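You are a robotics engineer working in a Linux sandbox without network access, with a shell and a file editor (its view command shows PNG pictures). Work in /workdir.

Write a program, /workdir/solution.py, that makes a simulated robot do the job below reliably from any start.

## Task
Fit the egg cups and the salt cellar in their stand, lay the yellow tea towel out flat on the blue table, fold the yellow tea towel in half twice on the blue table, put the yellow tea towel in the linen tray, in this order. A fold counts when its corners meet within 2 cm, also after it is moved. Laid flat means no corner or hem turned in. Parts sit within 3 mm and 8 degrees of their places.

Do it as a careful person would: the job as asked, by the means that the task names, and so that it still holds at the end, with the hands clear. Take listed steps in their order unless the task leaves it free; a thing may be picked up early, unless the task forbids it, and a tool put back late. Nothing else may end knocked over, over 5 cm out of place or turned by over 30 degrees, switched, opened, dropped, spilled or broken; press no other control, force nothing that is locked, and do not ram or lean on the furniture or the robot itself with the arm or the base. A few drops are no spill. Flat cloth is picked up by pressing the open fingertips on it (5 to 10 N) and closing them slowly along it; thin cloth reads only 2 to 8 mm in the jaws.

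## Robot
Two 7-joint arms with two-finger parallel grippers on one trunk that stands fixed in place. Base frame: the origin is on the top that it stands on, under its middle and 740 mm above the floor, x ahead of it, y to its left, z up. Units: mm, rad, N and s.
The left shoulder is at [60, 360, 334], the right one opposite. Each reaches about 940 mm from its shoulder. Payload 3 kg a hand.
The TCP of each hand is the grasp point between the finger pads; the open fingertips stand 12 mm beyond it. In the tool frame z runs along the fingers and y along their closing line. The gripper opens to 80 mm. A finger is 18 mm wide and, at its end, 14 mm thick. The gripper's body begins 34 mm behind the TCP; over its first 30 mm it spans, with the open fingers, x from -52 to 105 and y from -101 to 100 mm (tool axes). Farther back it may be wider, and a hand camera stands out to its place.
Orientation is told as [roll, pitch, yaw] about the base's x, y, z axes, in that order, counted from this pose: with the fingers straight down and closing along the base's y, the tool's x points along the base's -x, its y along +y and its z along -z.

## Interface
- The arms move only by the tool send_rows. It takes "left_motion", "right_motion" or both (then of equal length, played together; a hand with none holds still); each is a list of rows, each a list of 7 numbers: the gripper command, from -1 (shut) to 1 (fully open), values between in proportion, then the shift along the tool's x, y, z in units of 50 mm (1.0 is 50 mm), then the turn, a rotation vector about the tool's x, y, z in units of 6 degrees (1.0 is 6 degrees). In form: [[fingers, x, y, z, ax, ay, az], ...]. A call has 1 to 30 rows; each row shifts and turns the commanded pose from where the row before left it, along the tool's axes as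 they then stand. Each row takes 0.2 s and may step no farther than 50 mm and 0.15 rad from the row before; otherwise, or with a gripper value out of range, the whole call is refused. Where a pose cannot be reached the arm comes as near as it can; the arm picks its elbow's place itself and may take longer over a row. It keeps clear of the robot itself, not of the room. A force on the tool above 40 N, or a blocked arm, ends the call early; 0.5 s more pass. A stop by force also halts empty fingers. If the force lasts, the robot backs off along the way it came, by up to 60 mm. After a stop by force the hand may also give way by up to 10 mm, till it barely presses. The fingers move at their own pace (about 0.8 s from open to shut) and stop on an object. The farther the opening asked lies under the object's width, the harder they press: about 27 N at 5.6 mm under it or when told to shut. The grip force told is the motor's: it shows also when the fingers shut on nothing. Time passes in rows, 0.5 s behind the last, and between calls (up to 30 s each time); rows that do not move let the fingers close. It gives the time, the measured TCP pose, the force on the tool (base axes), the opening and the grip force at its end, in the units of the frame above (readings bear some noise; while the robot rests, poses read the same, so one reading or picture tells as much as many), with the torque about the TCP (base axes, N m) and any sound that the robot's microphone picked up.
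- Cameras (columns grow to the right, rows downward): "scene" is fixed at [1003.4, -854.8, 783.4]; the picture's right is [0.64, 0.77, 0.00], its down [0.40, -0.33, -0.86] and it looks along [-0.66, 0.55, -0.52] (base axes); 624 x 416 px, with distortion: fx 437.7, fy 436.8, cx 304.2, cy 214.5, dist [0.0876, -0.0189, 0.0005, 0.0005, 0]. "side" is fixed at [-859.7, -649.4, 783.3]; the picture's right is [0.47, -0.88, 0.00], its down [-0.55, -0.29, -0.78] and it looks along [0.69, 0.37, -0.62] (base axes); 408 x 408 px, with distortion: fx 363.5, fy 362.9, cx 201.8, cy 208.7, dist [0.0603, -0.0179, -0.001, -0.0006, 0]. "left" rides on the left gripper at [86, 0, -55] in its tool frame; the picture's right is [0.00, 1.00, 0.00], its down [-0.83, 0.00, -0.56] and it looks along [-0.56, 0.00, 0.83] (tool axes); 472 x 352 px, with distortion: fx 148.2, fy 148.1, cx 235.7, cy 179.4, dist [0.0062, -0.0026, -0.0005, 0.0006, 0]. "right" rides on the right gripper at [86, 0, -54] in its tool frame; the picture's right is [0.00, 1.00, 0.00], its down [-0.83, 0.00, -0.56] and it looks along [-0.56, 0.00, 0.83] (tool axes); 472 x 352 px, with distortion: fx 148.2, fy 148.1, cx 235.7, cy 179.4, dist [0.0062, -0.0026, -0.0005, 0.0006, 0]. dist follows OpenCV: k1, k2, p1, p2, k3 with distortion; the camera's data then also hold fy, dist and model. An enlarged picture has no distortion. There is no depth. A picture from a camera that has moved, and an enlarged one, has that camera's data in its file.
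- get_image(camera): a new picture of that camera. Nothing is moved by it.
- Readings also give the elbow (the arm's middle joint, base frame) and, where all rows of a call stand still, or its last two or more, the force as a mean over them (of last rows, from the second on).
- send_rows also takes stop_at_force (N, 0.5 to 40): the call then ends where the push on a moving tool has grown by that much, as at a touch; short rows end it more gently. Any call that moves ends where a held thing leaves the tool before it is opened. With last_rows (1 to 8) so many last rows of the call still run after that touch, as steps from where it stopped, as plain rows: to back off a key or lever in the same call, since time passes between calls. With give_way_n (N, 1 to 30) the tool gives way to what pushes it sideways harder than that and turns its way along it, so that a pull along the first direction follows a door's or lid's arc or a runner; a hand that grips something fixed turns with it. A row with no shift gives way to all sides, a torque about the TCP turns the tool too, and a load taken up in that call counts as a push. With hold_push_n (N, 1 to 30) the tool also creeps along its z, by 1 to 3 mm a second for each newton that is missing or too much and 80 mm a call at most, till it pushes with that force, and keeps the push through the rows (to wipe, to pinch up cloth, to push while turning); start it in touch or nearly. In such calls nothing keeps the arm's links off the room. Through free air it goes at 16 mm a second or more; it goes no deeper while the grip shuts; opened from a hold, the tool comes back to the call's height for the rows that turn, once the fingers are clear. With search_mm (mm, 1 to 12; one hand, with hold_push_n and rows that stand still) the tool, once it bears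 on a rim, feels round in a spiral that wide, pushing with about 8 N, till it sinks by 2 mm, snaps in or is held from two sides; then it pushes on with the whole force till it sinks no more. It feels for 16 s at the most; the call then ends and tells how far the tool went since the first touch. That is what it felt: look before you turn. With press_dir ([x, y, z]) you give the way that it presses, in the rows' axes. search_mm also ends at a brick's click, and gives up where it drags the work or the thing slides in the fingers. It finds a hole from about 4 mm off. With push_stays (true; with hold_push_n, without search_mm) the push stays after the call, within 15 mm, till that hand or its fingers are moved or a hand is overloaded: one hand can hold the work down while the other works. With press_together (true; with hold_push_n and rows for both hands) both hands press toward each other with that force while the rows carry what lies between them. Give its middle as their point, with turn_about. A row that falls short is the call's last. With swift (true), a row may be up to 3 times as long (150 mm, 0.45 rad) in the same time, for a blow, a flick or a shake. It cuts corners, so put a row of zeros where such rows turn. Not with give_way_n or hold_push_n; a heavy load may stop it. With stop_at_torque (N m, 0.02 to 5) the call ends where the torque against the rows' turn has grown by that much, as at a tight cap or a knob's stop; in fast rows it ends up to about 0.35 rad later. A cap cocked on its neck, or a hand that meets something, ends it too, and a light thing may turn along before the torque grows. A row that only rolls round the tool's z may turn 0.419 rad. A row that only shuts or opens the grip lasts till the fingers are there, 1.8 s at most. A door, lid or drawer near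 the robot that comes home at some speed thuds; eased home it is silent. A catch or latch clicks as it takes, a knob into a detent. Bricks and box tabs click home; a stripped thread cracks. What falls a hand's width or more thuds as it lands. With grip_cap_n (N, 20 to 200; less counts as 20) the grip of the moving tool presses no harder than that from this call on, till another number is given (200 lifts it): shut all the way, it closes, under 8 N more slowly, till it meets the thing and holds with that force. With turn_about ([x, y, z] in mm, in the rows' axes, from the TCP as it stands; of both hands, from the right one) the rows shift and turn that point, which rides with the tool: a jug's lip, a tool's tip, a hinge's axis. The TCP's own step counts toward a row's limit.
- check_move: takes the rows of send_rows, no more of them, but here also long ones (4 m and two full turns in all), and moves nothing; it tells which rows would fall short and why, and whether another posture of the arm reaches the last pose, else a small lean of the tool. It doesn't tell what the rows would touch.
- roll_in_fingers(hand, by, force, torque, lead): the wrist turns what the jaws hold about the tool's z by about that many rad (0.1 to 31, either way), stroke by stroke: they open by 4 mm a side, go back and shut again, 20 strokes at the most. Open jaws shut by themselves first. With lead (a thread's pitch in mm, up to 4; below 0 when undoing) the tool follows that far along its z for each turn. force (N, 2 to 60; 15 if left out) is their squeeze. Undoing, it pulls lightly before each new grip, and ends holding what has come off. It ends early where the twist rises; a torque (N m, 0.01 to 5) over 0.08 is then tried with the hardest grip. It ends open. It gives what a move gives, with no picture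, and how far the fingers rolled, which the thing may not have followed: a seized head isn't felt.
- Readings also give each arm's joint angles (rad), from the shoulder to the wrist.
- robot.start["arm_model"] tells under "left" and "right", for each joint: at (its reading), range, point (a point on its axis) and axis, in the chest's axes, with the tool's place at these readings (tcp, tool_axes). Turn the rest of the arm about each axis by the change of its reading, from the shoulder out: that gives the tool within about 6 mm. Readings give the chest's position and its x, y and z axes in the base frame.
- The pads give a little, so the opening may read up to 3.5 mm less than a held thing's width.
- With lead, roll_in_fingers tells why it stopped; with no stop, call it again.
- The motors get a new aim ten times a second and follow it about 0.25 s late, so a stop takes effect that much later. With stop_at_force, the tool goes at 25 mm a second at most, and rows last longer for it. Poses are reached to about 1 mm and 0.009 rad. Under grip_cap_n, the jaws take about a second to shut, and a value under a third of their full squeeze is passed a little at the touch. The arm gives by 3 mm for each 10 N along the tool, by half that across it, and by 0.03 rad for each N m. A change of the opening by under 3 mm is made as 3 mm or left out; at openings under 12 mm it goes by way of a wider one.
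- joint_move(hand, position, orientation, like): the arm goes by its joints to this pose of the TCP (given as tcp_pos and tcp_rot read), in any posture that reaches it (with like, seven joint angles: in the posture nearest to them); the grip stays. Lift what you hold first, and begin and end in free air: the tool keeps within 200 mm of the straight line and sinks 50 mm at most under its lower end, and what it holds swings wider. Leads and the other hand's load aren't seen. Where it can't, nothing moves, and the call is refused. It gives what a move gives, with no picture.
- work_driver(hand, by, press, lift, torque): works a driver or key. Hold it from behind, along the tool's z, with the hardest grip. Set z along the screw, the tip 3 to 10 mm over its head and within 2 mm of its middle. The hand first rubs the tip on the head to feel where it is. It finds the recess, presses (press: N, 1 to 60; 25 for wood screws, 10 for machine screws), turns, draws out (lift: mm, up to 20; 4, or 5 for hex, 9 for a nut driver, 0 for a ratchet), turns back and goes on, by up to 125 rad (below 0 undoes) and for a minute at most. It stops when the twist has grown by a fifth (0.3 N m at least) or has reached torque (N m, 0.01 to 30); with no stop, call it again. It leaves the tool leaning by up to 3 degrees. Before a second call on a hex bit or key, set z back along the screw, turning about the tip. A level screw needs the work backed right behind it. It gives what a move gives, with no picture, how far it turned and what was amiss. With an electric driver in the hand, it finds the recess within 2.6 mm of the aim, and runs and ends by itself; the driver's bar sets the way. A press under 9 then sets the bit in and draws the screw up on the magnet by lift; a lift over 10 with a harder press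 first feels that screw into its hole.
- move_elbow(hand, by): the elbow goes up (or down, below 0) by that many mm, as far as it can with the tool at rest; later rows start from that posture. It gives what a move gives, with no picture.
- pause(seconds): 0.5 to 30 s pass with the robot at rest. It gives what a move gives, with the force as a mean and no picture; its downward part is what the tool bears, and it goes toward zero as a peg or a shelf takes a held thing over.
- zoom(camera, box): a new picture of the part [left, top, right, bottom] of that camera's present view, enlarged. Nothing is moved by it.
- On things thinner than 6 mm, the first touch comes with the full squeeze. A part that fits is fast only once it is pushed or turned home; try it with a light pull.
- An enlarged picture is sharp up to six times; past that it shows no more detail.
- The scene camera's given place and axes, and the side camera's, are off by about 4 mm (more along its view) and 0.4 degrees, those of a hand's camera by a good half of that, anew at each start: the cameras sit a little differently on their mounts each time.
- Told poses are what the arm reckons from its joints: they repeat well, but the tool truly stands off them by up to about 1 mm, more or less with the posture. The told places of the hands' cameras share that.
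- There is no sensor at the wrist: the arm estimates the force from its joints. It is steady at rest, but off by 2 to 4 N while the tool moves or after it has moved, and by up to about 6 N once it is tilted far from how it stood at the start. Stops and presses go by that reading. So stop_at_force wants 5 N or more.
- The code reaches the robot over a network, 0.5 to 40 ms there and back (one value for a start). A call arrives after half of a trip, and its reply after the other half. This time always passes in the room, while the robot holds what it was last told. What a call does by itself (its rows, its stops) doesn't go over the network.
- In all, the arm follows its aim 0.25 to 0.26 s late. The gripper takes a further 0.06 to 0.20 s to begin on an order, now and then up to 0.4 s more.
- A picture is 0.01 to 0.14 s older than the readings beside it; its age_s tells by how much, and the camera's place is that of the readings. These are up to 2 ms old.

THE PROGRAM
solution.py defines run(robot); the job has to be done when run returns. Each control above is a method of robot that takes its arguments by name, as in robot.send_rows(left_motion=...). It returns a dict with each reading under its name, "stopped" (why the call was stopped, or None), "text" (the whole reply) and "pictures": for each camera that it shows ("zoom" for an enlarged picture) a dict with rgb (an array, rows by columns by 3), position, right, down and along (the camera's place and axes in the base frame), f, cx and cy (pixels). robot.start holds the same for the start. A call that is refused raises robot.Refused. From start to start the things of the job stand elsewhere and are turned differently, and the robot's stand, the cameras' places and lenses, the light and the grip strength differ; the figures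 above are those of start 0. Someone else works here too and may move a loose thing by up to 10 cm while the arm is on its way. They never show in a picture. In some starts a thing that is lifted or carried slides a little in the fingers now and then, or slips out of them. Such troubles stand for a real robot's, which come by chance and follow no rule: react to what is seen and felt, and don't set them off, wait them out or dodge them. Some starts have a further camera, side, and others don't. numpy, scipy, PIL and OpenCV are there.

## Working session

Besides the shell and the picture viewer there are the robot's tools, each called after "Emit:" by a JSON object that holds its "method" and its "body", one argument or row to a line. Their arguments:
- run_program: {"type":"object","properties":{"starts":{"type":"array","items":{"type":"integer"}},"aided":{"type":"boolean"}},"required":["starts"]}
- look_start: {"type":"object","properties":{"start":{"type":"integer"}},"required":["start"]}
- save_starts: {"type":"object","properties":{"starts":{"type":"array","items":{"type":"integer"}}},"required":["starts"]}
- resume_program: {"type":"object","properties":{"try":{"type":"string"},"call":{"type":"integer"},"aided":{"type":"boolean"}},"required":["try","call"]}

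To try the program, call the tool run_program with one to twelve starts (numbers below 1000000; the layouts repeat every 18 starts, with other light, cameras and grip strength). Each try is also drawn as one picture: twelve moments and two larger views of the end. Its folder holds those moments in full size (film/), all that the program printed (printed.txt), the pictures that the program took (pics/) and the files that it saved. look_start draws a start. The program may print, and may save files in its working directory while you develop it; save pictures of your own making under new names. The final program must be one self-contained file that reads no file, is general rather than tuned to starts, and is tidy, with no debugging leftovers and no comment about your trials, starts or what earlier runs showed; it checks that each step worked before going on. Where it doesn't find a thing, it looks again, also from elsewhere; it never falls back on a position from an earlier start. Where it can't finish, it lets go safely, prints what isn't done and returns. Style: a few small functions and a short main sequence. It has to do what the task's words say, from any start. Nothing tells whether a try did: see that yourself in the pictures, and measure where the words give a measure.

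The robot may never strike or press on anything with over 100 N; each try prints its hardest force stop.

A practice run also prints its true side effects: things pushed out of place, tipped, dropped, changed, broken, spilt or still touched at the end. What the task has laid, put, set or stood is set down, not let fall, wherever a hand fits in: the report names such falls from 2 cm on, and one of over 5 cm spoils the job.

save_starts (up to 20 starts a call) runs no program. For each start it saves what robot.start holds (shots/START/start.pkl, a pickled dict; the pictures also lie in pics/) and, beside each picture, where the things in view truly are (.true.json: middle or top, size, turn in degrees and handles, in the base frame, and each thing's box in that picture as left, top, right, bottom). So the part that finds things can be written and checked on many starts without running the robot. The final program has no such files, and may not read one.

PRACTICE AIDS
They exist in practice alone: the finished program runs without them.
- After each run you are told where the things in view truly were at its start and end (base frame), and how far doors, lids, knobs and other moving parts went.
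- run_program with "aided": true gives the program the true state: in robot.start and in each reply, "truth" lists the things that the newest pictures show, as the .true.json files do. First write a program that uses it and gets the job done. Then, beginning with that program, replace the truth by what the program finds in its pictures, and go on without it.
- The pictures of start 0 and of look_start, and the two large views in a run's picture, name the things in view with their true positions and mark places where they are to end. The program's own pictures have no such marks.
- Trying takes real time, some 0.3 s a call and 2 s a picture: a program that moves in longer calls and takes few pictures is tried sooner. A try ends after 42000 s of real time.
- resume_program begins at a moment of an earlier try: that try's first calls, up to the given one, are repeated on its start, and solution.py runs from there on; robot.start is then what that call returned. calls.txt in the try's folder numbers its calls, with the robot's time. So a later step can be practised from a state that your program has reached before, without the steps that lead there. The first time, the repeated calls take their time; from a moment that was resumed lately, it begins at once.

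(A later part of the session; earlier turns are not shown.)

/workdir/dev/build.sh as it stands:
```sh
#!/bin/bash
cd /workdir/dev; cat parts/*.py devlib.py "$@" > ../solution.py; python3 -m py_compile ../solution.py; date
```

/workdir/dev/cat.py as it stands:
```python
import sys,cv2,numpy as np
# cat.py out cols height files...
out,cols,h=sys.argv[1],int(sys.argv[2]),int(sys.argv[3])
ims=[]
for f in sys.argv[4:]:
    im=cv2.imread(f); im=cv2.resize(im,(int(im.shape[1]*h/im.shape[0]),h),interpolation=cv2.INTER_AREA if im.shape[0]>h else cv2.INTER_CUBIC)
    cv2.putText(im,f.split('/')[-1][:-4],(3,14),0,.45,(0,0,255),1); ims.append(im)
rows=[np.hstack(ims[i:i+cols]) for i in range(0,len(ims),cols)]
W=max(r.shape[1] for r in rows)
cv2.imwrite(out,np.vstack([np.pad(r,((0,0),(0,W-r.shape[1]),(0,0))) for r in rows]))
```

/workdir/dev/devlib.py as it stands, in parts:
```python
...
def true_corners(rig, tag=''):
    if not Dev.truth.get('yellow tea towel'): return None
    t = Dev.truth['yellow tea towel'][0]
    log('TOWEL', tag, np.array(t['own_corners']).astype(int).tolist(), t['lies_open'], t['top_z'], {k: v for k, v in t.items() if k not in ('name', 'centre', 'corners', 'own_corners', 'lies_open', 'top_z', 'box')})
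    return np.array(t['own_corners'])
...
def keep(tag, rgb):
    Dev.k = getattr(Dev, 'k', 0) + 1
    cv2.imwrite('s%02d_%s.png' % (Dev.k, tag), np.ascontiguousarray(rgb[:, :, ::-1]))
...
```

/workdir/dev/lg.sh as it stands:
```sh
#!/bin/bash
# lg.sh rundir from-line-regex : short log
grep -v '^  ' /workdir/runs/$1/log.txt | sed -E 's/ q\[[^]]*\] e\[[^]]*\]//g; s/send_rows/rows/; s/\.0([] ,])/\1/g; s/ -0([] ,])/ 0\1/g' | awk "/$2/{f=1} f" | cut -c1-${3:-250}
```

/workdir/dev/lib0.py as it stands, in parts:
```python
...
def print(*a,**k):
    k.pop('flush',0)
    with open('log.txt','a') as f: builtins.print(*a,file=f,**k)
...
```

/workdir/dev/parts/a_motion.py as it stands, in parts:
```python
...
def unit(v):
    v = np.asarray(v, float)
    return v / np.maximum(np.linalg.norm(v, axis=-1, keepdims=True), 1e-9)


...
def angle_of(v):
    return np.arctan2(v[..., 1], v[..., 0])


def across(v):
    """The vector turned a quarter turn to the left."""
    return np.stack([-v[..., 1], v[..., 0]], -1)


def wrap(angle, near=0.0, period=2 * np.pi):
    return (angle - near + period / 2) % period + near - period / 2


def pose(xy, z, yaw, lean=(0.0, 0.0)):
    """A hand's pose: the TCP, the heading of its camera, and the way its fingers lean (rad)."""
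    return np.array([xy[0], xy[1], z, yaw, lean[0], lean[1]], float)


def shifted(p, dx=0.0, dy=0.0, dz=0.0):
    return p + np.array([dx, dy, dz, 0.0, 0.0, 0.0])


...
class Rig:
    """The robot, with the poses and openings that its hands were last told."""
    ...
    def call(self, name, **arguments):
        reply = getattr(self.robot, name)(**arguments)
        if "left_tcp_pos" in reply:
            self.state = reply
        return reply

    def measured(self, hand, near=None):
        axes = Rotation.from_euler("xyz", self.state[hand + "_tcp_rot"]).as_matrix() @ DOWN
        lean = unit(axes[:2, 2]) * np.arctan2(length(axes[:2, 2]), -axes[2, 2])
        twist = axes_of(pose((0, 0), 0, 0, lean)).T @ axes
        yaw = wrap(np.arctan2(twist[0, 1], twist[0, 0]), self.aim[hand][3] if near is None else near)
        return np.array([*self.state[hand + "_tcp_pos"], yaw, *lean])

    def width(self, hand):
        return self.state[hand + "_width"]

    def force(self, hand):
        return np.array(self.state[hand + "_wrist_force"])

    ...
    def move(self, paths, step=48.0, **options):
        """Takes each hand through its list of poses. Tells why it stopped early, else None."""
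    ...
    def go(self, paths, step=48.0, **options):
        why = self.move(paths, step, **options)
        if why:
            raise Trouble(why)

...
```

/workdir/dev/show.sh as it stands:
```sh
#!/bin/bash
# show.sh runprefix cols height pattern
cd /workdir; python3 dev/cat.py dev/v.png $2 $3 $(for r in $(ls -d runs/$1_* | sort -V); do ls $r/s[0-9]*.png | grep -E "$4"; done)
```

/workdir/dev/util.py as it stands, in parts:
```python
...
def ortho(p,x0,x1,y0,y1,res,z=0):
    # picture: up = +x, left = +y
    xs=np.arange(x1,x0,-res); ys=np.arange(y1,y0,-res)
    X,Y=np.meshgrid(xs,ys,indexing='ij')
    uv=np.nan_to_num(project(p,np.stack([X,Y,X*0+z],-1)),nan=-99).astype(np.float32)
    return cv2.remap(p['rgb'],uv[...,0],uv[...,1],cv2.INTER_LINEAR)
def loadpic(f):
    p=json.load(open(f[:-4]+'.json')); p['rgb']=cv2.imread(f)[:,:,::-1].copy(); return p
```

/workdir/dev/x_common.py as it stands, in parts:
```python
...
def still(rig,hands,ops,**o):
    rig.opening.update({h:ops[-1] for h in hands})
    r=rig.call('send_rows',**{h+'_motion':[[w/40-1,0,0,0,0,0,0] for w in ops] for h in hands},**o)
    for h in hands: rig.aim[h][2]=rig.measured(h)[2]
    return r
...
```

```bash
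cd /workdir; for s in 2 20 38 56; do echo == $s; dev/lg.sh 011_start$s drel 215 | grep -v -E 'move_elbo|^$|Trace|run_path' | sed -E 's/stopped in/STOP/; s/the force on the tool passed its limit//; s/ r[0-9]+ t [0-9.]+//' | grep -E 'STOP|TOWEL|span|w[0-9]\.' | cut -c1-200; done; dev/show.sh 011 6 215 'drel|long|laid|flat|f1'
```

```text
== 2
TOWEL drel [[545, -300, 75], [308, -110, 2], [548, 290, 4], [290, 94, 1]] 0.58 88 {}
#26 rows l [312.5 78 14.4 -57 0 0.2] F[-0.2, -0.1, 5.3] w0.0/20.1 
#27 rows l [450.3 185.8 378.2 -90.1 -0.2 0] F[0.4, -0.6, 0.4] w0.0/20.4 r [449.4 -224.1 381.5 45.2 0.2 0.2] F[-0.7, -0.1, -2.9] w2.9/25.5 
#30 rows l [450.3 210.5 378.3 -89.9 -0.1 -0.1] F[0.1, -1.6, 0.3] w0.0/19.6 r [449.5 -249.8 381.3 44.8 0.2 0.2] F[-2, 3.4, -2.7] w2.9/26.2 
span 460 None
TOWEL long [[438, -261, 379], [469, -275, 80], [555, 85, 1], [318, -175, 1]] 0.28 386 {}
#32 rows l [305 208.2 17.9 -89.9 0 0] F[1.6, 0.6, 1.4] w0.0/20.6 r [305.8 -246.8 21.2 44.9 0.2 0] F[1.4, -0.4, 0.4] w2.9/25.9 
TOWEL laid [[294, -258, 19], [585, -233, 27], [503, 70, 1], [455, -276, 1]] 0.35 35 {}
TOWEL flat [[290, -258, 6], [585, -233, 27], [503, 70, 1], [455, -276, 1]] 0.35 36 {}
#39 rows l [172.2 226.6 12.8 -91.1 0.2 -0.1] F[0.9, -2.4, -0.6] w40.0/0.1 r [301.6 -230.7 15.3 85.8 1.3 0.1] F[-2.2, 0, -1] w39.7/0.1 STOP row 7 (right hand):  a
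== 20
TOWEL drel [[563, -293, 3], [292, -128, 2], [545, 293, 70], [320, 97, 1]] 0.57 92 {}
#25 rows r [314.3 -110.9 14.4 58.8 0.6 -0.4] F[1.1, -3.3, 1] w39.5/0.1 STOP row 4 (right hand):  at 66 N (the reading
#26 rows r [314.4 -110.5 14.1 58.8 0.4 0.1] F[1.1, -5.1, 5.8] w1.3/37.4 
#27 rows l [448.9 184 378.4 -89.9 -0.1 0.1] F[-0.7, 0.3, -0.8] w1.8/34.2 r [448.1 -224 379.4 89.7 0.3 0] F[1.8, -2.7, -1.4] w1.3/36.5 
#30 rows l [449.3 208.9 378.3 -89.9 0 0] F[-0.6, 1.5, -0.9] w1.8/34.7 r [448.6 -248.6 379.5 89.6 0.4 0] F[1.3, -1.4, -1.2] w1.3/37.3 
span 460 None
TOWEL long [[420, -250, 30], [448, -255, 379], [449, 228, 374], [458, 248, 88]] 0.18 395 {}
#32 rows l [539.9 208 19 -89.6 -34.4 0.1] F[-1.2, 1, -1] w1.8/34.4 r [539.9 -248.6 19.7 89.7 -34 0] F[-0.3, -1.5, -1] w1.3/37 
TOWEL laid [[330, -254, 5], [540, -256, 19], [538, 227, 16], [316, 220, 1]] 0.63 32 {}
#34 rows l [527.7 208.3 28.4 -90 -35.8 0.3] F[-25.3, 5.3, 25.7] w35.1/0 r [532.2 -249 24.8 89.8 -35.2 -0.1] F[0.4, -3.5, -1] w22.6/0 STOP row 1 (right hand):  at
TOWEL flat [[329, -253, 5], [543, -277, 1], [535, 222, 18], [316, 220, 1]] 0.66 28 {}
#43 rows l [321 194.6 14.8 -88.6 -0.4 0.3] F[-0.2, 1.3, 6.6] w2.9/8.9 
#44 rows r [330.7 -226.6 18.5 91.4 -0.4 -0.3] F[-1.6, -2.2, 6.8] w7.5/25 
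TOWEL f1pinched [[338, -253, 1], [524, -286, 2], [585, 217, 1], [328, 221, 1]] 0.66 27 {}
#46 rows l [556.2 191.1 31.1 -88.2 -40.9 -1] F[-1.5, 0.3, -0.1] w2.9/8.1 r [493 -260.1 34.5 91.4 -40.5 -1.2] F[1.5, -1.3, -1] w6.8/21.7 STOP row 15 (right hand): the force on the tool passed its lim
== 38
TOWEL drel [[545, -305, 75], [280, -124, 10], [577, 281, 1], [359, 79, 1]] 0.58 85 {}
#26 rows l [379.1 60.8 14.8 -64.2 -0.1 0] F[0.2, 0.9, 4.9] w2.6/7.3 
#27 rows l [450 185.2 378.7 -89.6 0.1 0] F[0.7, -1, 0] w2.6/7.5 r [450.7 -225.2 380.9 44.9 0.1 0.2] F[0.4, 0.4, -0.5] w2.2/40.8 
#30 rows l [449.7 190.5 378.1 -89.7 0.1 -0.1] F[1.7, -2.6, -0.4] w2.6/7.1 r [450.1 -230.1 380.3 45 0.2 0.2] F[0.7, 2.7, -0.6] w2.2/40.4 STOP row 2 (right hand): the force on the tool changed by as mu
span 420.6059438476827 STOP row 2 (right hand): the force on the tool changed by as much as was asked; the commanded pose now lies on the row's line, as far along as the tool got
TOWEL long [[435, -246, 379], [489, -224, 48], [446, 248, 64], [451, 215, 350]] 0.1 396 {}
#32 rows l [304.2 190 21.9 -90.2 -0.1 -0.2] F[0.6, -4.2, -0.5] w2.6/7.6 r [304.8 -230.3 20.8 45.1 0 0.2] F[0.4, 2.7, 0.8] w2.2/41.1 
TOWEL laid [[289, -246, 19], [601, -192, 5], [609, 248, -24], [305, 207, 1]] 0.82 38 {}
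TOWEL flat [[276, -240, 1], [600, -192, 5], [604, 248, -28], [288, 212, 1]] 0.88 27 {}
#39 rows l [264.9 216.1 46.7 -112.9 0.2 0.1] F[0.8, 1, -0.5] w39.6/0 r [263.1 -228.5 13.9 66.7 0.7 -0.3] F[0.6, -1.7, 1.4] w40.3/0.1 STOP row 5 (right hand):  at
== 56
TOWEL drel [[546, -304, 71], [493, 21, 19], [549, 290, 1], [589, 169, 7]] 0.3 84 {}
#26 rows l [578.1 143.5 21.5 -95.5 0 0.2] F[-2.2, 1.9, 8.9] w3.1/43.3 
#27 rows l [450.2 184.7 375.9 -90 0.1 -0.1] F[-1.4, 0.1, -0.1] w1.9/43 r [449.4 -224.4 379.2 90 -0.1 -0.2] F[-1.3, 0.3, -2.8] w2.5/42.7 
#30 rows l [450.1 209.7 376.2 -90 0.1 -0.3] F[-0.8, -2.7, -0.7] w1.9/43.4 r [449.1 -248.4 379.5 90 -0.1 -0.2] F[0.2, 4.1, -0.2] w2.5/43.2 
span 460 None
TOWEL long [[450, -269, 375], [440, -250, 71], [457, 214, 20], [450, 230, 372]] 0.08 388 {}
#32 rows l [540.3 207.7 18.8 -90 -34.7 0.1] F[-6.3, -0.8, 11.9] w1.9/43.2 r [540.2 -248.4 19.4 90 -34 0] F[-0.2, 1.4, -0.2] w2.5/42.7 
TOWEL laid [[539, -269, 16], [265, -236, 11], [364, 211, 1], [538, 228, 16]] 0.75 29 {}
#34 rows l [533.9 207.7 27 -90.2 -35.6 0.4] F[-1.7, -0.6, -0.9] w24.2/0.1 r [529.1 -248.3 28.8 90.2 -35.7 -0.3] F[-18.6, -0.9, 24.7] w36.0/0.1 STOP row 1 (left hand): the force on the tool passed its
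TOWEL flat [[539, -270, 3], [264, -236, 10], [364, 210, 1], [548, 228, 4]] 0.77 30 {}
#43 rows l [359 167.6 14.6 -102.8 -1.4 0.2] F[-1.6, 1.3, 5.1] w0.0/32.5 
#44 rows r [276.1 -200 14.7 77.5 -0.9 -0.3] F[-3.6, 1.3, 5.3] w0.0/33.2 
TOWEL f1pinched [[570, -265, 3], [255, -232, 8], [364, 210, 1], [548, 228, 4]] 0.8 24 {}
#46 rows l [517.9 190.8 20.2 -102.7 -39.4 9] F[0.8, 0.3, 6.8] w0.0/32.7 r [556 -222.1 20.2 77.5 -40.1 8.6] F[-2.4, 1.6, 7.6] w0.0/32.8 
TOWEL f1held [[581, -257, 1], [260, -236, 12], [364, 210, 1], [552, 224, 4]] 0.8 21 {}
TOWEL f1 [[601, -268, 0], [281, -244, 12], [364, 207, 1], [571, 219, 4]] 0.82 21 {}
```

View /workdir/dev/v.png

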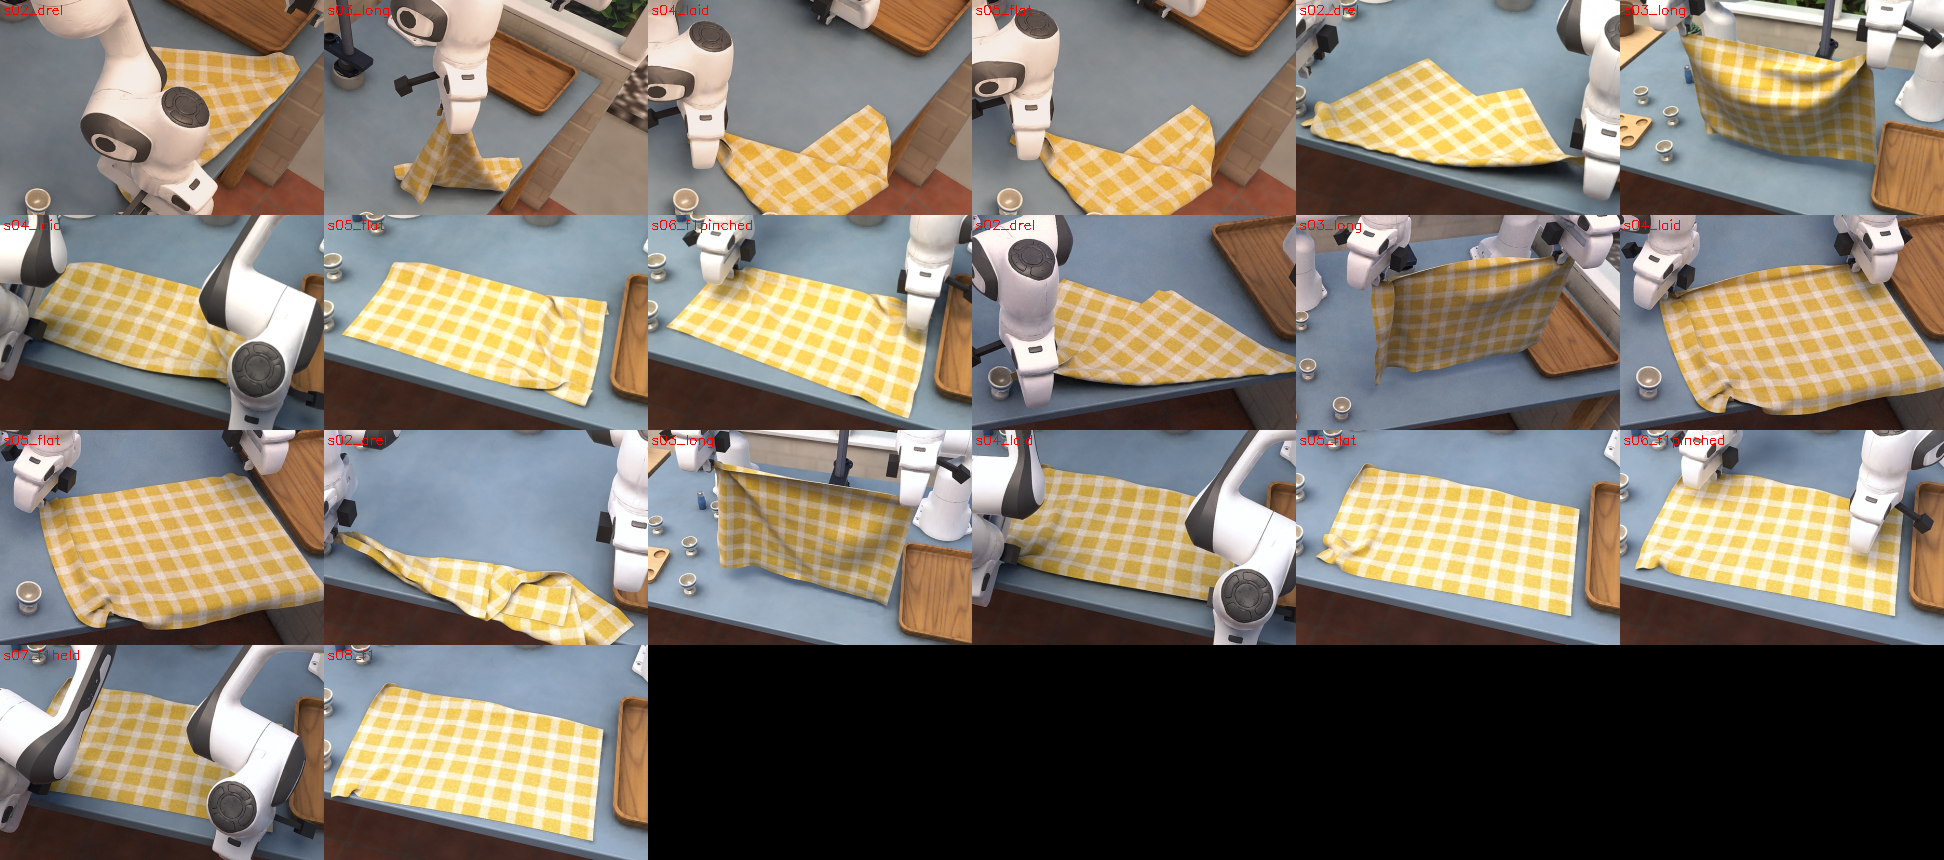

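```bash
cd /workdir/dev; cat > e11.py <<'E'
def rep(*a):
    with open('rep.txt','a') as f: builtins.print(*a,file=f)
def corners(rig):
    q=rig.call('get_image',camera='left'); return true_corners(rig),q['pictures']['left']
def trial(rig,k,s,w,t,mode,along=25,h='left'):
    c,_=corners(rig); n=0 if k==3 else 2
    a=unit(c[n,:2]-c[k,:2]); b=unit(c[2-n,:2]-c[k,:2]); b=unit(b-a*(a@b)); p=c[k,:2]+a*along+b*s
    yaw=wrap(angle_of(a),-.9,np.pi); P=pose(p,0,yaw,b*np.radians(t)); rig.opening[h]=w; stops=[]
    rig.move({h:[shifted(P,dz=70),shifted(P,dz=26),shifted(P,dz=19),shifted(P,dz=16.5+t*.4)]})
    if mode=='hold':
        r=still(rig,[h],[w]*4,hold_push_n=6); stops.append(r['stopped']); z1,f1=rig.measured(h)[2],rig.force(h)[2]
        r=still(rig,[h],[0]*3,hold_push_n=6); stops.append(r['stopped'])
    else:
        stops.append(rig.move({h:[shifted(P,dz=12.8+t*.25)]},step=1.3)); z1,f1=rig.measured(h)[2],rig.force(h)[2]
        rig.opening[h]=0; r=rig.call('send_rows',left_motion=[[-1,0,0,0,0,0,0]]*2); stops.append(r['stopped'])
    w1,g1=rig.width(h),rig.state[h+'_grip_force']
    rig.move({h:[shifted(P,dz=25),shifted(P,dz=55)]},step=20)
    q=rig.call('zoom',camera=h,box=[136,150,336,300])['pictures']['zoom']; keep('%d_s%d_w%d_t%d_%s'%(k,s,w,t,mode),q['rgb']); c1=true_corners(rig); w2=rig.width(h)
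    stops.append(rig.move({h:[shifted(P,dz=24),shifted(P,dz=18)]},step=15)); stops.append(still(rig,[h],[w]*2)['stopped']); rig.move({h:[shifted(P,dz=100)]})
    c2,_=corners(rig)
    rep(k,'s%d w%d t%d'%(s,w,t),mode,'z%.1f F%.0f'%(z1,f1),'w',w1,g1,w2,'lift',int(c1[k,2]),'moved',int((c2[k,:2]-c[k,:2])@a),int((c2[k,:2]-c[k,:2])@b),[s_.split(' at ')[1][:5] if s_ and ' at ' in s_ else s_ and s_[-30:] for s_ in stops])
@guarded
def run(robot):
    rig=Rig(robot); h='left'; rig.aim[h][3]=wrap(rig.aim[h][3],-1.57)
    rig.go({h:[pose((380,80),150,-1.0)]})
    for mode in('pos','hold'):
        for s,w,t in[(10,40,0),(10,40,3),(22,30,0),(18,40,0),(30,40,0)]:
            for k in(3,1): trial(rig,k,s,w,t,mode)
E
./build.sh x_common.py e11.py
```

```text
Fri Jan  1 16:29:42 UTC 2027
```

Emit:
{"method": "resume_program", "body": {
  "try": "009_start2",
  "call": 22,
  "aided": true
}}

```text
start 2: the program ran to its end; ended at 299 s after 201 calls; force stops 2, the hardest at 67 N; side effects: drying towel is still touched; picture: runs/012_start2/film.png
truly, at the start (base frame, mm): egg cup stand middle [474.0, -502.0, 8.0], turned 95.0 degrees; banded egg cup middle [326.0, -532.0, 26.0], turned 41.0 degrees; banded egg cup middle [531.0, -319.0, 26.0], turned 13.0 degrees; banded egg cup middle [199.0, -373.0, 26.0], turned -37.0 degrees; banded egg cup middle [390.0, -382.0, 26.0], turned -21.0 degrees; blue salt cellar middle [168.0, -447.0, 35.0], turned 1.0 degrees; yellow tea towel middle [144.0, -906.0, 22.0], its own corners [[250.0, -788.0, 1.0], [199.0, -888.0, 1.0], [-10.0, -908.0, 1.0], [239.0, -1020.0, 1.0]], 25% lying open; blue table top [210.0, -100.0, 0.0], turned -90.0 degrees; linen tray inside top [361.0, 365.0, 5.0], turned -89.0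 degrees; plastic plant pot middle [-85.0, -910.0, 60.0], turned -90.0 degrees; succulent middle [-85.0, -570.0, 53.0], turned 160.0 degrees
truly, at the end (base frame, mm): egg cup stand middle [474.0, -502.0, 8.0], turned 95.0 degrees; banded egg cup middle [326.0, -532.0, 26.0], turned 41.0 degrees; banded egg cup middle [531.0, -319.0, 26.0], turned 13.0 degrees; banded egg cup middle [199.0, -373.0, 26.0], turned -37.0 degrees; banded egg cup middle [390.0, -382.0, 26.0], turned -21.0 degrees; blue salt cellar middle [168.0, -447.0, 35.0], turned 1.0 degrees; yellow tea towel middle [417.0, -59.0, 9.0], its own corners [[545.0, -300.0, 72.0], [262.0, -169.0, 2.0], [459.0, 244.0, 7.0], [203.0, 9.0, 1.0]], 58% lying open; blue table top [210.0, -100.0, 0.0], turned -90.0 degrees; linen tray inside top [361.0, 365.0, 5.0], turned -89.0 degrees
```

```bash
cd /workdir; cat runs/012_start2/rep.txt; tail -1 runs/012_start2/log.txt; dev/show.sh 012 5 230 '.'
```

```text
3 s10 w40 t0 pos z14.2 F2 w 1.6 26.0 1.6 lift 41 moved 3 -7 [None, None, None, None]
1 s10 w40 t0 pos z13.9 F4 w 0.0 17.8 0.0 lift 13 moved 2 9 [None, None, None, None]
3 s10 w40 t3 pos z14.2 F2 w 2.6 25.7 2.6 lift 47 moved 0 -10 [None, None, None, None]
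1 s10 w40 t3 pos z14.4 F2 w 0.0 18.4 0.0 lift 13 moved 0 6 [None, None, None, None]
3 s22 w30 t0 pos z14.2 F2 w 0.0 20.5 0.0 lift 1 moved -2 -2 [None, None, None, None]
1 s22 w30 t0 pos z14.4 F3 w 1.9 26.7 1.9 lift 38 moved -11 -12 [None, None, None, None]
3 s18 w40 t0 pos z13.7 F4 w 2.9 7.5 2.9 lift 42 moved 1 9 [None, '54 N ', None, None]
1 s18 w40 t0 pos z14.4 F2 w 4.8 7.1 3.5 lift 33 moved -9 -3 [None, None, None, None]
3 s30 w40 t0 pos z14.3 F3 w 2.9 4.0 2.6 lift 1 moved 11 -17 [None, None, None, None]
1 s30 w40 t0 pos z14.4 F2 w 2.9 7.3 2.9 lift 38 moved -15 1 [None, None, None, None]
3 s10 w40 t0 hold z14.0 F6 w 2.6 6.5 2.6 lift 28 moved -10 -22 [None, None, None, None]
1 s10 w40 t0 hold z13.6 F7 w 2.9 4.8 2.9 lift 48 moved -4 -3 [None, None, None, None]
3 s10 w40 t3 hold z15.0 F7 w 0.0 0.0 0.0 lift 1 moved -5 -6 [None, None, None, None]
1 s10 w40 t3 hold z14.2 F7 w 2.6 25.8 2.6 lift 52 moved 0 3 [None, None, None, None]
3 s22 w30 t0 hold z14.6 F1 w 0.3 0.1 0.3 lift 1 moved 0 -9 [None, None, None, None]
1 s22 w30 t0 hold z14.7 F4 w 0.0 20.0 0.0 lift 5 moved -7 -4 [None, None, None, None]
3 s18 w40 t0 hold z13.7 F12 w 1.0 2.0 0.3 lift 1 moved -1 -1 [None, None, None, None]
1 s18 w40 t0 hold z14.2 F6 w 2.9 5.7 2.9 lift 39 moved 1 7 [None, None, None, None]
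3 s30 w40 t0 hold z14.8 F1 w 3.2 4.0 3.2 lift 24 moved 2 -16 ['67 N ', None, None, None]
1 s30 w40 t0 hold z14.6 F8 w 0.0 20.7 0.0 lift 3 moved -7 -2 [None, None, None, None]
REAL 859
```

View /workdir/dev/v.png

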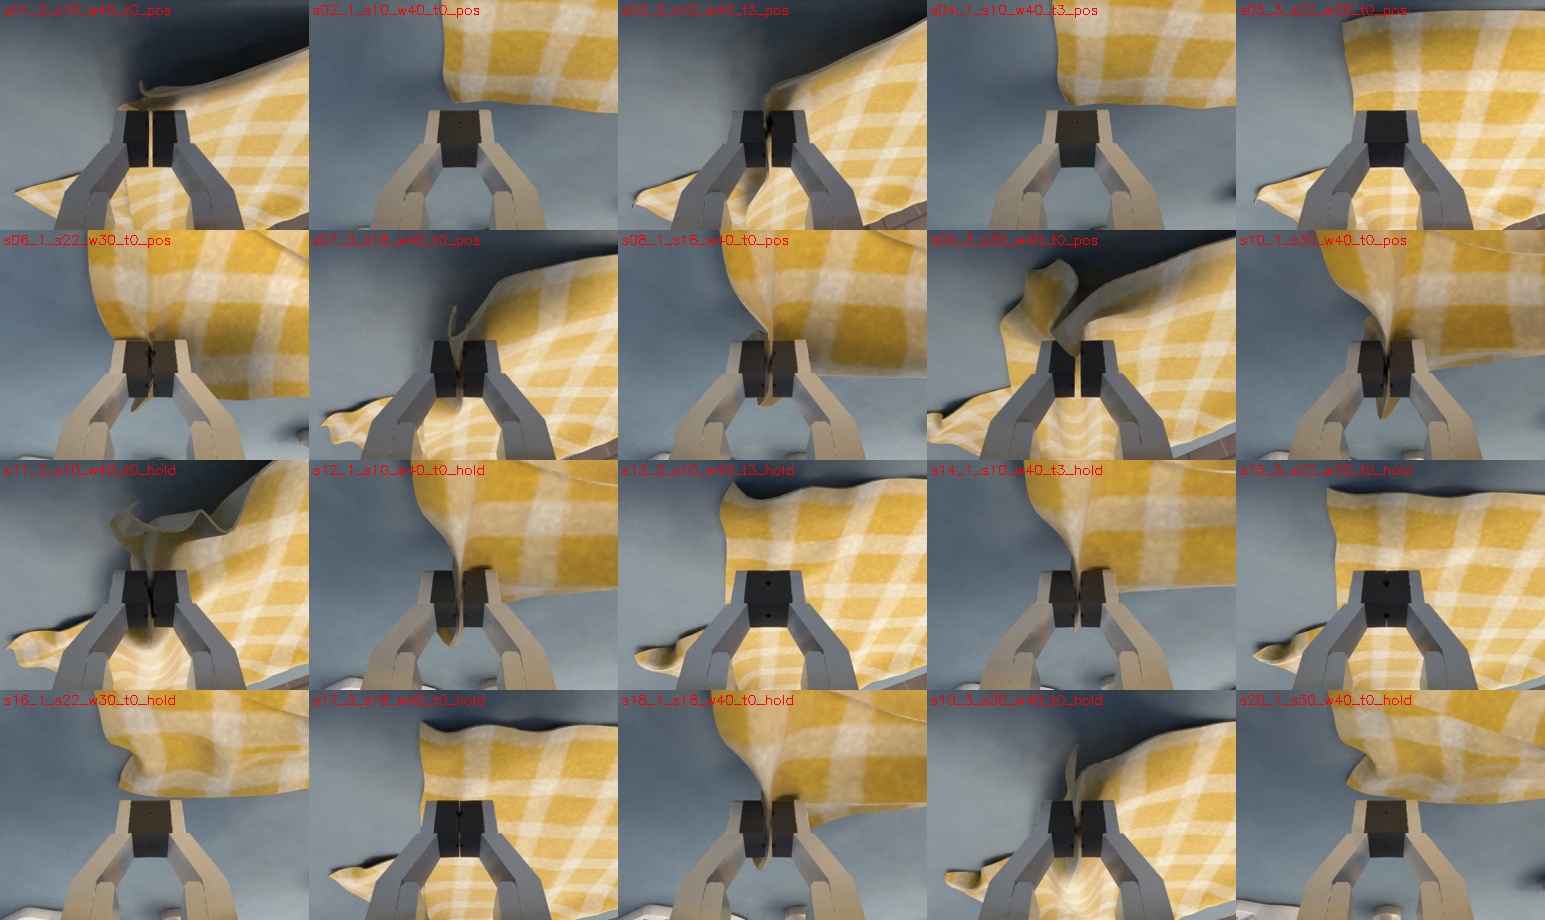

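```bash
cd /workdir/dev; cat > o.py <<'E'
from util import *
import os
fs=sorted(glob.glob('../runs/012_start2/pics/*zoom.png'))
ims=[]
for i in (12,14,16):
    p=loadpic(fs[i]); d=np.array(p['along']); c=np.array(p['position']); 
    ray=d+np.array(p['right'])*(p['rgb'].shape[1]/2-p['cx'])/p['f']+np.array(p['down'])*(100-p['cy'])/p['f']; X=c-ray*c[2]/ray[2]
    im=ortho(p,X[0]-60,X[0]+60,X[1]-70,X[1]+70,0.25,2)[:,:,::-1].copy()
    for k in range(0,im.shape[1],80): cv2.line(im,(k,0),(k,10),(0,0,255))
    ims.append(im)
cv2.imwrite('v.png',np.vstack([np.hstack(ims),np.hstack([cv2.resize(cv2.imread(fs[i]),(560,420)) for i in (10,8,12)])]))
E
python3 o.py
```

```text
Traceback (most recent call last):
  File "/workdir/dev/o.py", line 11, in <module>
    cv2.imwrite('v.png',np.vstack([np.hstack(ims),np.hstack([cv2.resize(cv2.imread(fs[i]),(560,420)) for i in (10,8,12)])]))
                                   ~~~~~~~~~^^^^^
ValueError: all the input array dimensions except for the concatenation axis must match exactly, but along dimension 0, the array at index 0 has size 480 and the array at index 2 has size 481
```

View /workdir/dev/v.png

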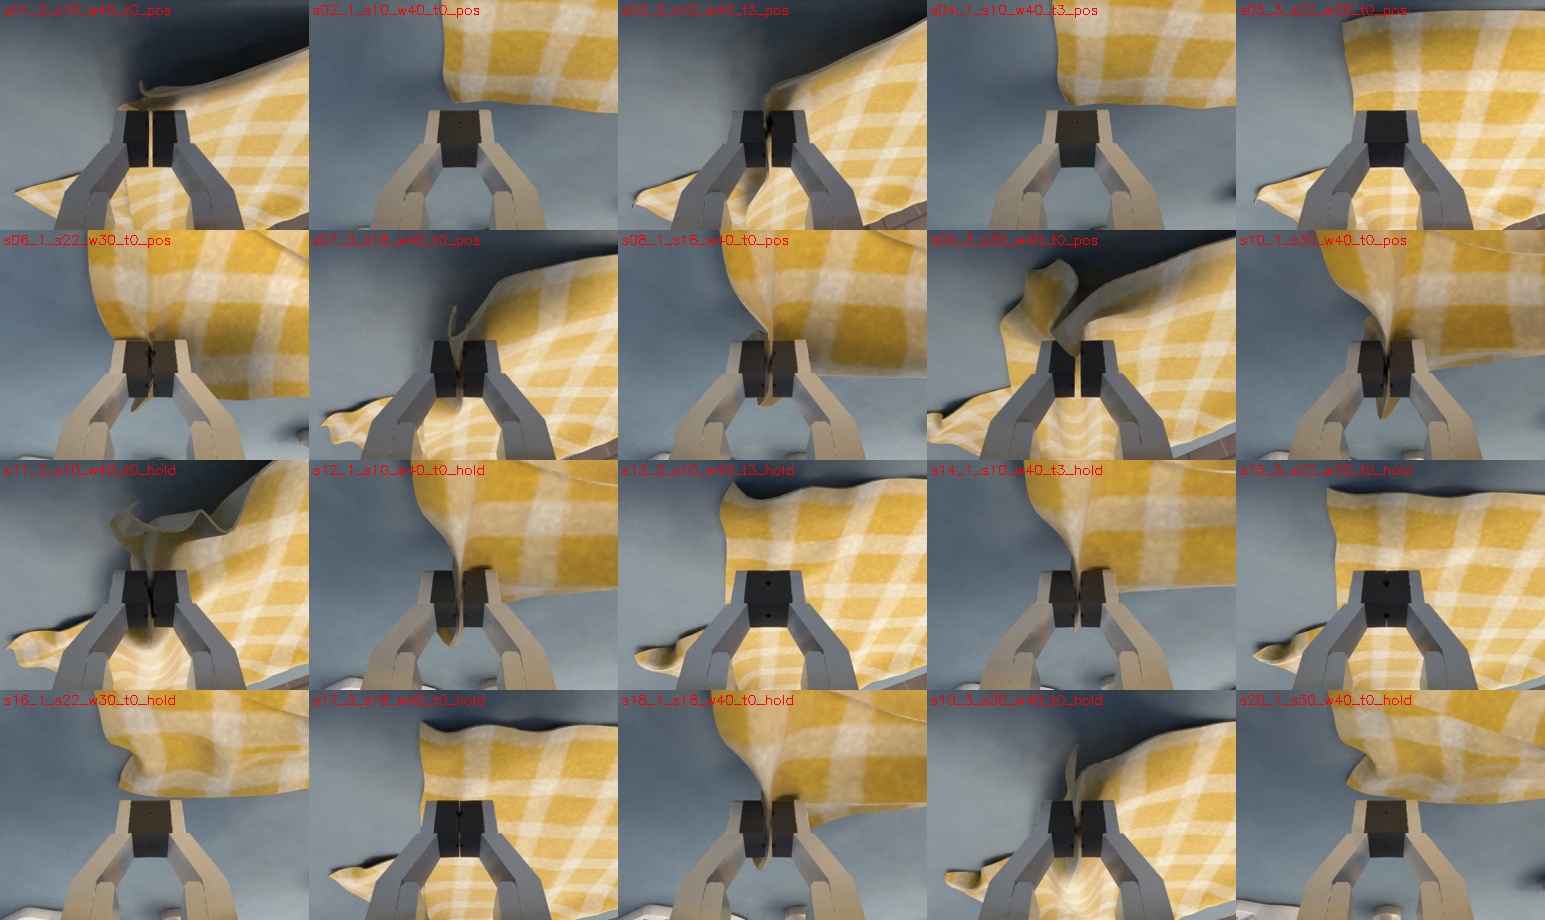

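```bash
cd /workdir/dev; sed -i 's/ims.append(im)/ims.append(im[:400,:560])/; s/cv2.imwrite.*/cv2.imwrite("v.png",np.hstack(ims))/' o.py; python3 o.py && echo ok
```

```text
ok
```

View /workdir/dev/v.png

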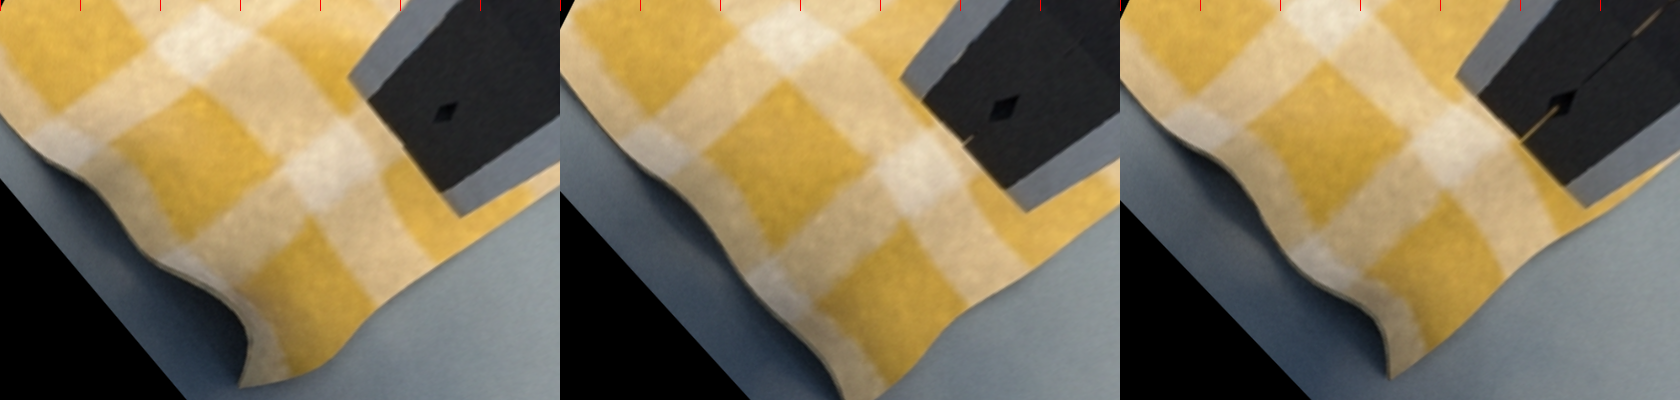

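```bash
cd /workdir/dev; cat > e12.py <<'E'
def rep(*a):
    with open('rep.txt','a') as f: builtins.print(*a,file=f)
def corners(rig):
    q=rig.call('get_image',camera='left'); return true_corners(rig),q['pictures']['left']
def short(stops): return [s_.split(' at ')[1][:5] if ' at ' in s_ else s_[-30:] for s_ in stops if s_]
def nip(rig,tag,p,b,w,t,F,slow,z0=16.5,h='left',k=None):
    c,_=corners(rig)
    yaw=wrap(angle_of(across(b)),-.9,np.pi); P=pose(p,0,yaw,b*np.radians(-t)); rig.opening[h]=w; stops=[]
    rig.move({h:[shifted(P,dz=70),shifted(P,dz=z0+10),shifted(P,dz=z0+3),shifted(P,dz=z0+t*.4)]})
    r=still(rig,[h],[w]*4,hold_push_n=F); stops.append(r['stopped']); z1,f1=rig.measured(h)[2],rig.force(h)[2]; t0=r['t']
    ops=list(np.arange(w-slow,13,-slow)) if slow else []
    r=still(rig,[h],[float(o) for o in ops]+[0]*2,hold_push_n=F); stops.append(r['stopped']); t0=r['t']-t0
    w1,g1=rig.width(h),rig.state[h+'_grip_force']
    rig.move({h:[shifted(P,dz=25),shifted(P,dz=55)]},step=20)
    q=rig.call('zoom',camera=h,box=[136,150,336,300])['pictures']['zoom']; keep(tag,q['rgb']); c1=true_corners(rig); w2=rig.width(h)
    stops.append(rig.move({h:[shifted(P,dz=z0+10),shifted(P,dz=z0+2)]},step=15)); stops.append(still(rig,[h],[w]*2)['stopped']); rig.move({h:[shifted(P,dz=100)]})
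    c2,q=corners(rig); keep('after',q['rgb'][60:300,76:396])
    rep(tag,'z%.1f F%.0f dt%.1f'%(z1,f1,t0),'w',w1,g1,w2,'lift B',(c1-c)[1].astype(int),'D',(c1-c)[3].astype(int),'moved B',(c2-c)[1].astype(int),'D',(c2-c)[3].astype(int),short(stops))
def trial(rig,k,edge,along,s,w,t,F,slow):
    c,_=corners(rig); n=0 if (k==3)==(edge=='long') else 2
    a=unit(c[n,:2]-c[k,:2]); b=unit(c[2-n,:2]-c[k,:2]); b=unit(b-a*(a@b))
    nip(rig,'%d%s%d_s%d_w%d_t%d_F%d_sl%d'%(k,edge,along,s,w,t,F,slow),c[k,:2]+a*along+b*s,b,w,t,F,slow)
@guarded
def run(robot):
    rig=Rig(robot); h='left'; rig.aim[h][3]=wrap(rig.aim[h][3],-1.57)
    rig.go({h:[pose((380,80),150,-1.0)]})
    trial(rig,3,'long',22,21,50,2,8,0); trial(rig,1,'long',22,21,50,2,8,5)
    trial(rig,3,'short',130,21,50,2,8,5); trial(rig,1,'short',130,21,50,2,8,0)
    trial(rig,3,'long',22,33,60,0,8,5); trial(rig,1,'long',22,33,60,0,8,0)
    c,_=corners(rig); rig.opening[h]=30; P=pose((440,20),0,-.9)
    rig.move({h:[shifted(P,dz=70),shifted(P,dz=26),shifted(P,dz=19)]}); still(rig,[h],[30]*4,hold_push_n=5); rep('z',rig.measured(h)[2])
    rig.move({h:[shifted(rig.aim[h],dx=-20)]},step=5,hold_push_n=5); rig.move({h:[shifted(P,dz=100)]}); c2,q=corners(rig); keep('slid',q['rgb'][60:300,76:396]); rep('slide',(c2-c).astype(int).tolist())
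    nip(rig,'two',np.array([450,-10]),unit(np.array([.56,.83])),60,0,8,5,z0=19)
E
./build.sh x_common.py e12.py
```

```text
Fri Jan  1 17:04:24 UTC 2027
```

Emit:
{"method": "resume_program", "body": {
  "try": "009_start2",
  "call": 22,
  "aided": true
}}

```text
start 2: the program ran to its end; ended at 146 s after 83 calls; force stops 2, the hardest at 67 N; side effects: drying towel is still touched; picture: runs/013_start2/film.png
truly, at the start (base frame, mm): egg cup stand middle [474.0, -502.0, 8.0], turned 95.0 degrees; banded egg cup middle [326.0, -532.0, 26.0], turned 41.0 degrees; banded egg cup middle [531.0, -319.0, 26.0], turned 13.0 degrees; banded egg cup middle [199.0, -373.0, 26.0], turned -37.0 degrees; banded egg cup middle [390.0, -382.0, 26.0], turned -21.0 degrees; blue salt cellar middle [168.0, -447.0, 35.0], turned 1.0 degrees; yellow tea towel middle [144.0, -906.0, 22.0], its own corners [[250.0, -788.0, 1.0], [199.0, -888.0, 1.0], [-10.0, -908.0, 1.0], [239.0, -1020.0, 1.0]], 25% lying open; blue table top [210.0, -100.0, 0.0], turned -90.0 degrees; linen tray inside top [361.0, 365.0, 5.0], turned -89.0 degrees; plastic plant pot middle [-85.0, -910.0, 60.0], turned -90.0 degrees; succulent middle [-85.0, -570.0, 53.0], turned 160.0 degrees
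truly, at the end (base frame, mm): egg cup stand middle [474.0, -502.0, 8.0], turned 95.0 degrees; banded egg cup middle [326.0, -532.0, 26.0], turned 41.0 degrees; banded egg cup middle [531.0, -319.0, 26.0], turned 13.0 degrees; banded egg cup middle [199.0, -373.0, 26.0], turned -37.0 degrees; banded egg cup middle [390.0, -382.0, 26.0], turned -21.0 degrees; blue salt cellar middle [168.0, -447.0, 35.0], turned 1.0 degrees; yellow tea towel middle [462.0, -25.0, 11.0], its own corners [[545.0, -300.0, 72.0], [288.0, -135.0, 1.0], [548.0, 270.0, 6.0], [292.0, 74.0, 1.0]], 53% lying open; blue table top [210.0, -100.0, 0.0], turned -90.0 degrees; linen tray inside top [361.0, 365.0, 5.0], turned -89.0 degrees; linen tray middle [361.0, 365.0, 15.0], turned 91.0 degrees
```

```bash
cd /workdir; cat runs/013_start2/rep.txt; tail -1 runs/013_start2/log.txt; dev/show.sh 013 6 200 '.'
```

```text
3long22_s21_w50_t2_F8_sl0 z15.6 F2 dt0.6 w 49.9 0.0 0.0 lift B [0 0 0] D [-1 -3 0] moved B [0 0 0] D [-1 -3 0] ['67 N ', '53 N ']
1long22_s21_w50_t2_F8_sl5 z14.4 F8 dt8.9 w 5.1 4.8 2.6 lift B [19 -10 37] D [-2 -1 0] moved B [8 -8 -1] D [-2 -1 0] []
3short130_s21_w50_t2_F8_sl5 z14.7 F4 dt7.0 w 1.9 25.9 1.9 lift B [0 -1 0] D [20 27 0] moved B [0 -1 0] D [5 4 0] []
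1short130_s21_w50_t2_F8_sl0 z58.6 F-0 dt1.5 w 0.0 19.2 0.0 lift B [0 0 0] D [0 0 0] moved B [0 0 0] D [0 0 0] []
3long22_s33_w60_t0_F8_sl5 z12.8 F7 dt3.2 w 0.0 17.8 0.0 lift B [0 0 0] D [0 0 0] moved B [0 0 0] D [0 0 0] []
1long22_s33_w60_t0_F8_sl0 z13.6 F7 dt5.8 w 2.9 9.9 2.9 lift B [10 1 54] D [-12 -4 0] moved B [-8 -2 0] D [-12 -7 0] []
z 20.3
slide [[0, 0, 0], [-2, 0, 0], [1, 1, 0], [-7, -2, 0]]
two z14.7 F9 dt5.3 w 2.2 26.0 2.2 lift B [1 0 0] D [5 -27 0] moved B [0 -3 0] D [-1 -28 0] []
REAL 337
```

View /workdir/dev/v.png

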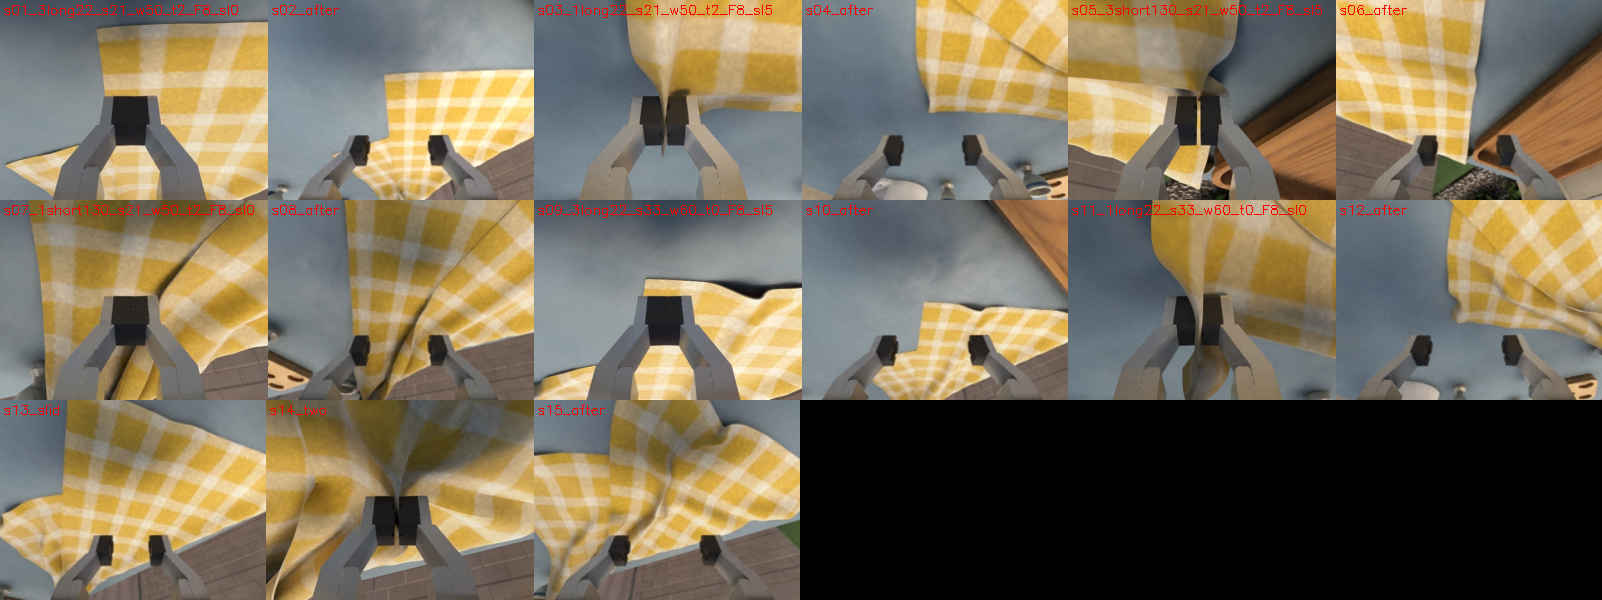

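```bash
cd /workdir; dev/lg.sh 013_start2 '#1 ' 200 | grep -v TOWEL | sed -n '1,7p;22,25p;29,32p'
```

```text
#1 rows r5 t 45.2 l [379.6 80 150.7 -57.4 0.2 0] F[-0.8, -0.6, 0.4] w40.0/0.1 
#4 rows r4 t 46.7 l [338.5 102.2 17.6 -60.5 -1.6 -1] F[0, 0.1, -1.5] w49.9/0 
#5 rows r4 t 48 l [339.7 101.3 15.6 -60.4 -0.8 -0.6] F[0.5, -1.2, 1.6] w49.9/0.1 stopped in row 4 (left hand): the force on the tool passed its limit at 67 N (the readings
#6 rows r2 t 48.6 l [340.2 101.1 14.7 -60.2 -0.8 -0.3] F[0.6, 0.2, 2.7] w49.9/0 stopped in row 1 (left hand): the force on the tool passed its limit at 53 N (the readings
#7 rows r4 t 49.7 l [339.4 101.6 54.6 -60.2 -1 -0.7] F[0.4, -2.2, -0.1] w0.0/18.1 
#9 rows r3 t 50.9 l [340.3 101.6 18.2 -60.2 -1 -0.7] F[0.9, -0.2, 0.8] w0.0/18.3 
#10 rows r4 t 52.4 l [340.2 101.7 18.2 -60.2 -0.9 -0.6] F[0.8, -0.1, 0.7] w49.9/0.1 
#33 rows r3 t 89.2 l [423 166.8 100 36.9 -0.1 1.9] F[-1.3, -1.1, -1.3] w50.2/0 
#37 rows r7 t 91.6 l [417.8 -145.4 71.9 -26.1 -0.5 -0.8] F[1.4, -1.8, 0.5] w50.2/0.1 
#38 rows r4 t 92.9 l [417.8 -145.3 58.6 -26 -0.5 -0.8] F[-0.8, -0.3, -0.3] w50.2/0.1 
#39 rows r4 t 94.4 l [417.9 -145.2 51 -26 -0.5 -0.8] F[1.5, -1.5, 1.3] w0.0/19.2 
#44 rows r4 t 99.5 l [417.3 -145.9 89.5 -26 -0.3 -0.8] F[1.4, -1.4, -1.3] w49.6/0 
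#48 rows r8 t 102.2 l [309.9 137.3 12.5 -52 0.1 0.2] F[0.7, 2.4, 14.3] w59.2/0.1 
#49 rows r4 t 103.5 l [309.8 137.3 12.8 -51.8 0.3 0.5] F[0, 1.5, 7.1] w59.5/0 
#50 rows r8 t 106.7 l [308 136.9 12.4 -52 0.6 0.5] F[-5.7, -1.4, 9.4] w0.0/17.8 
```

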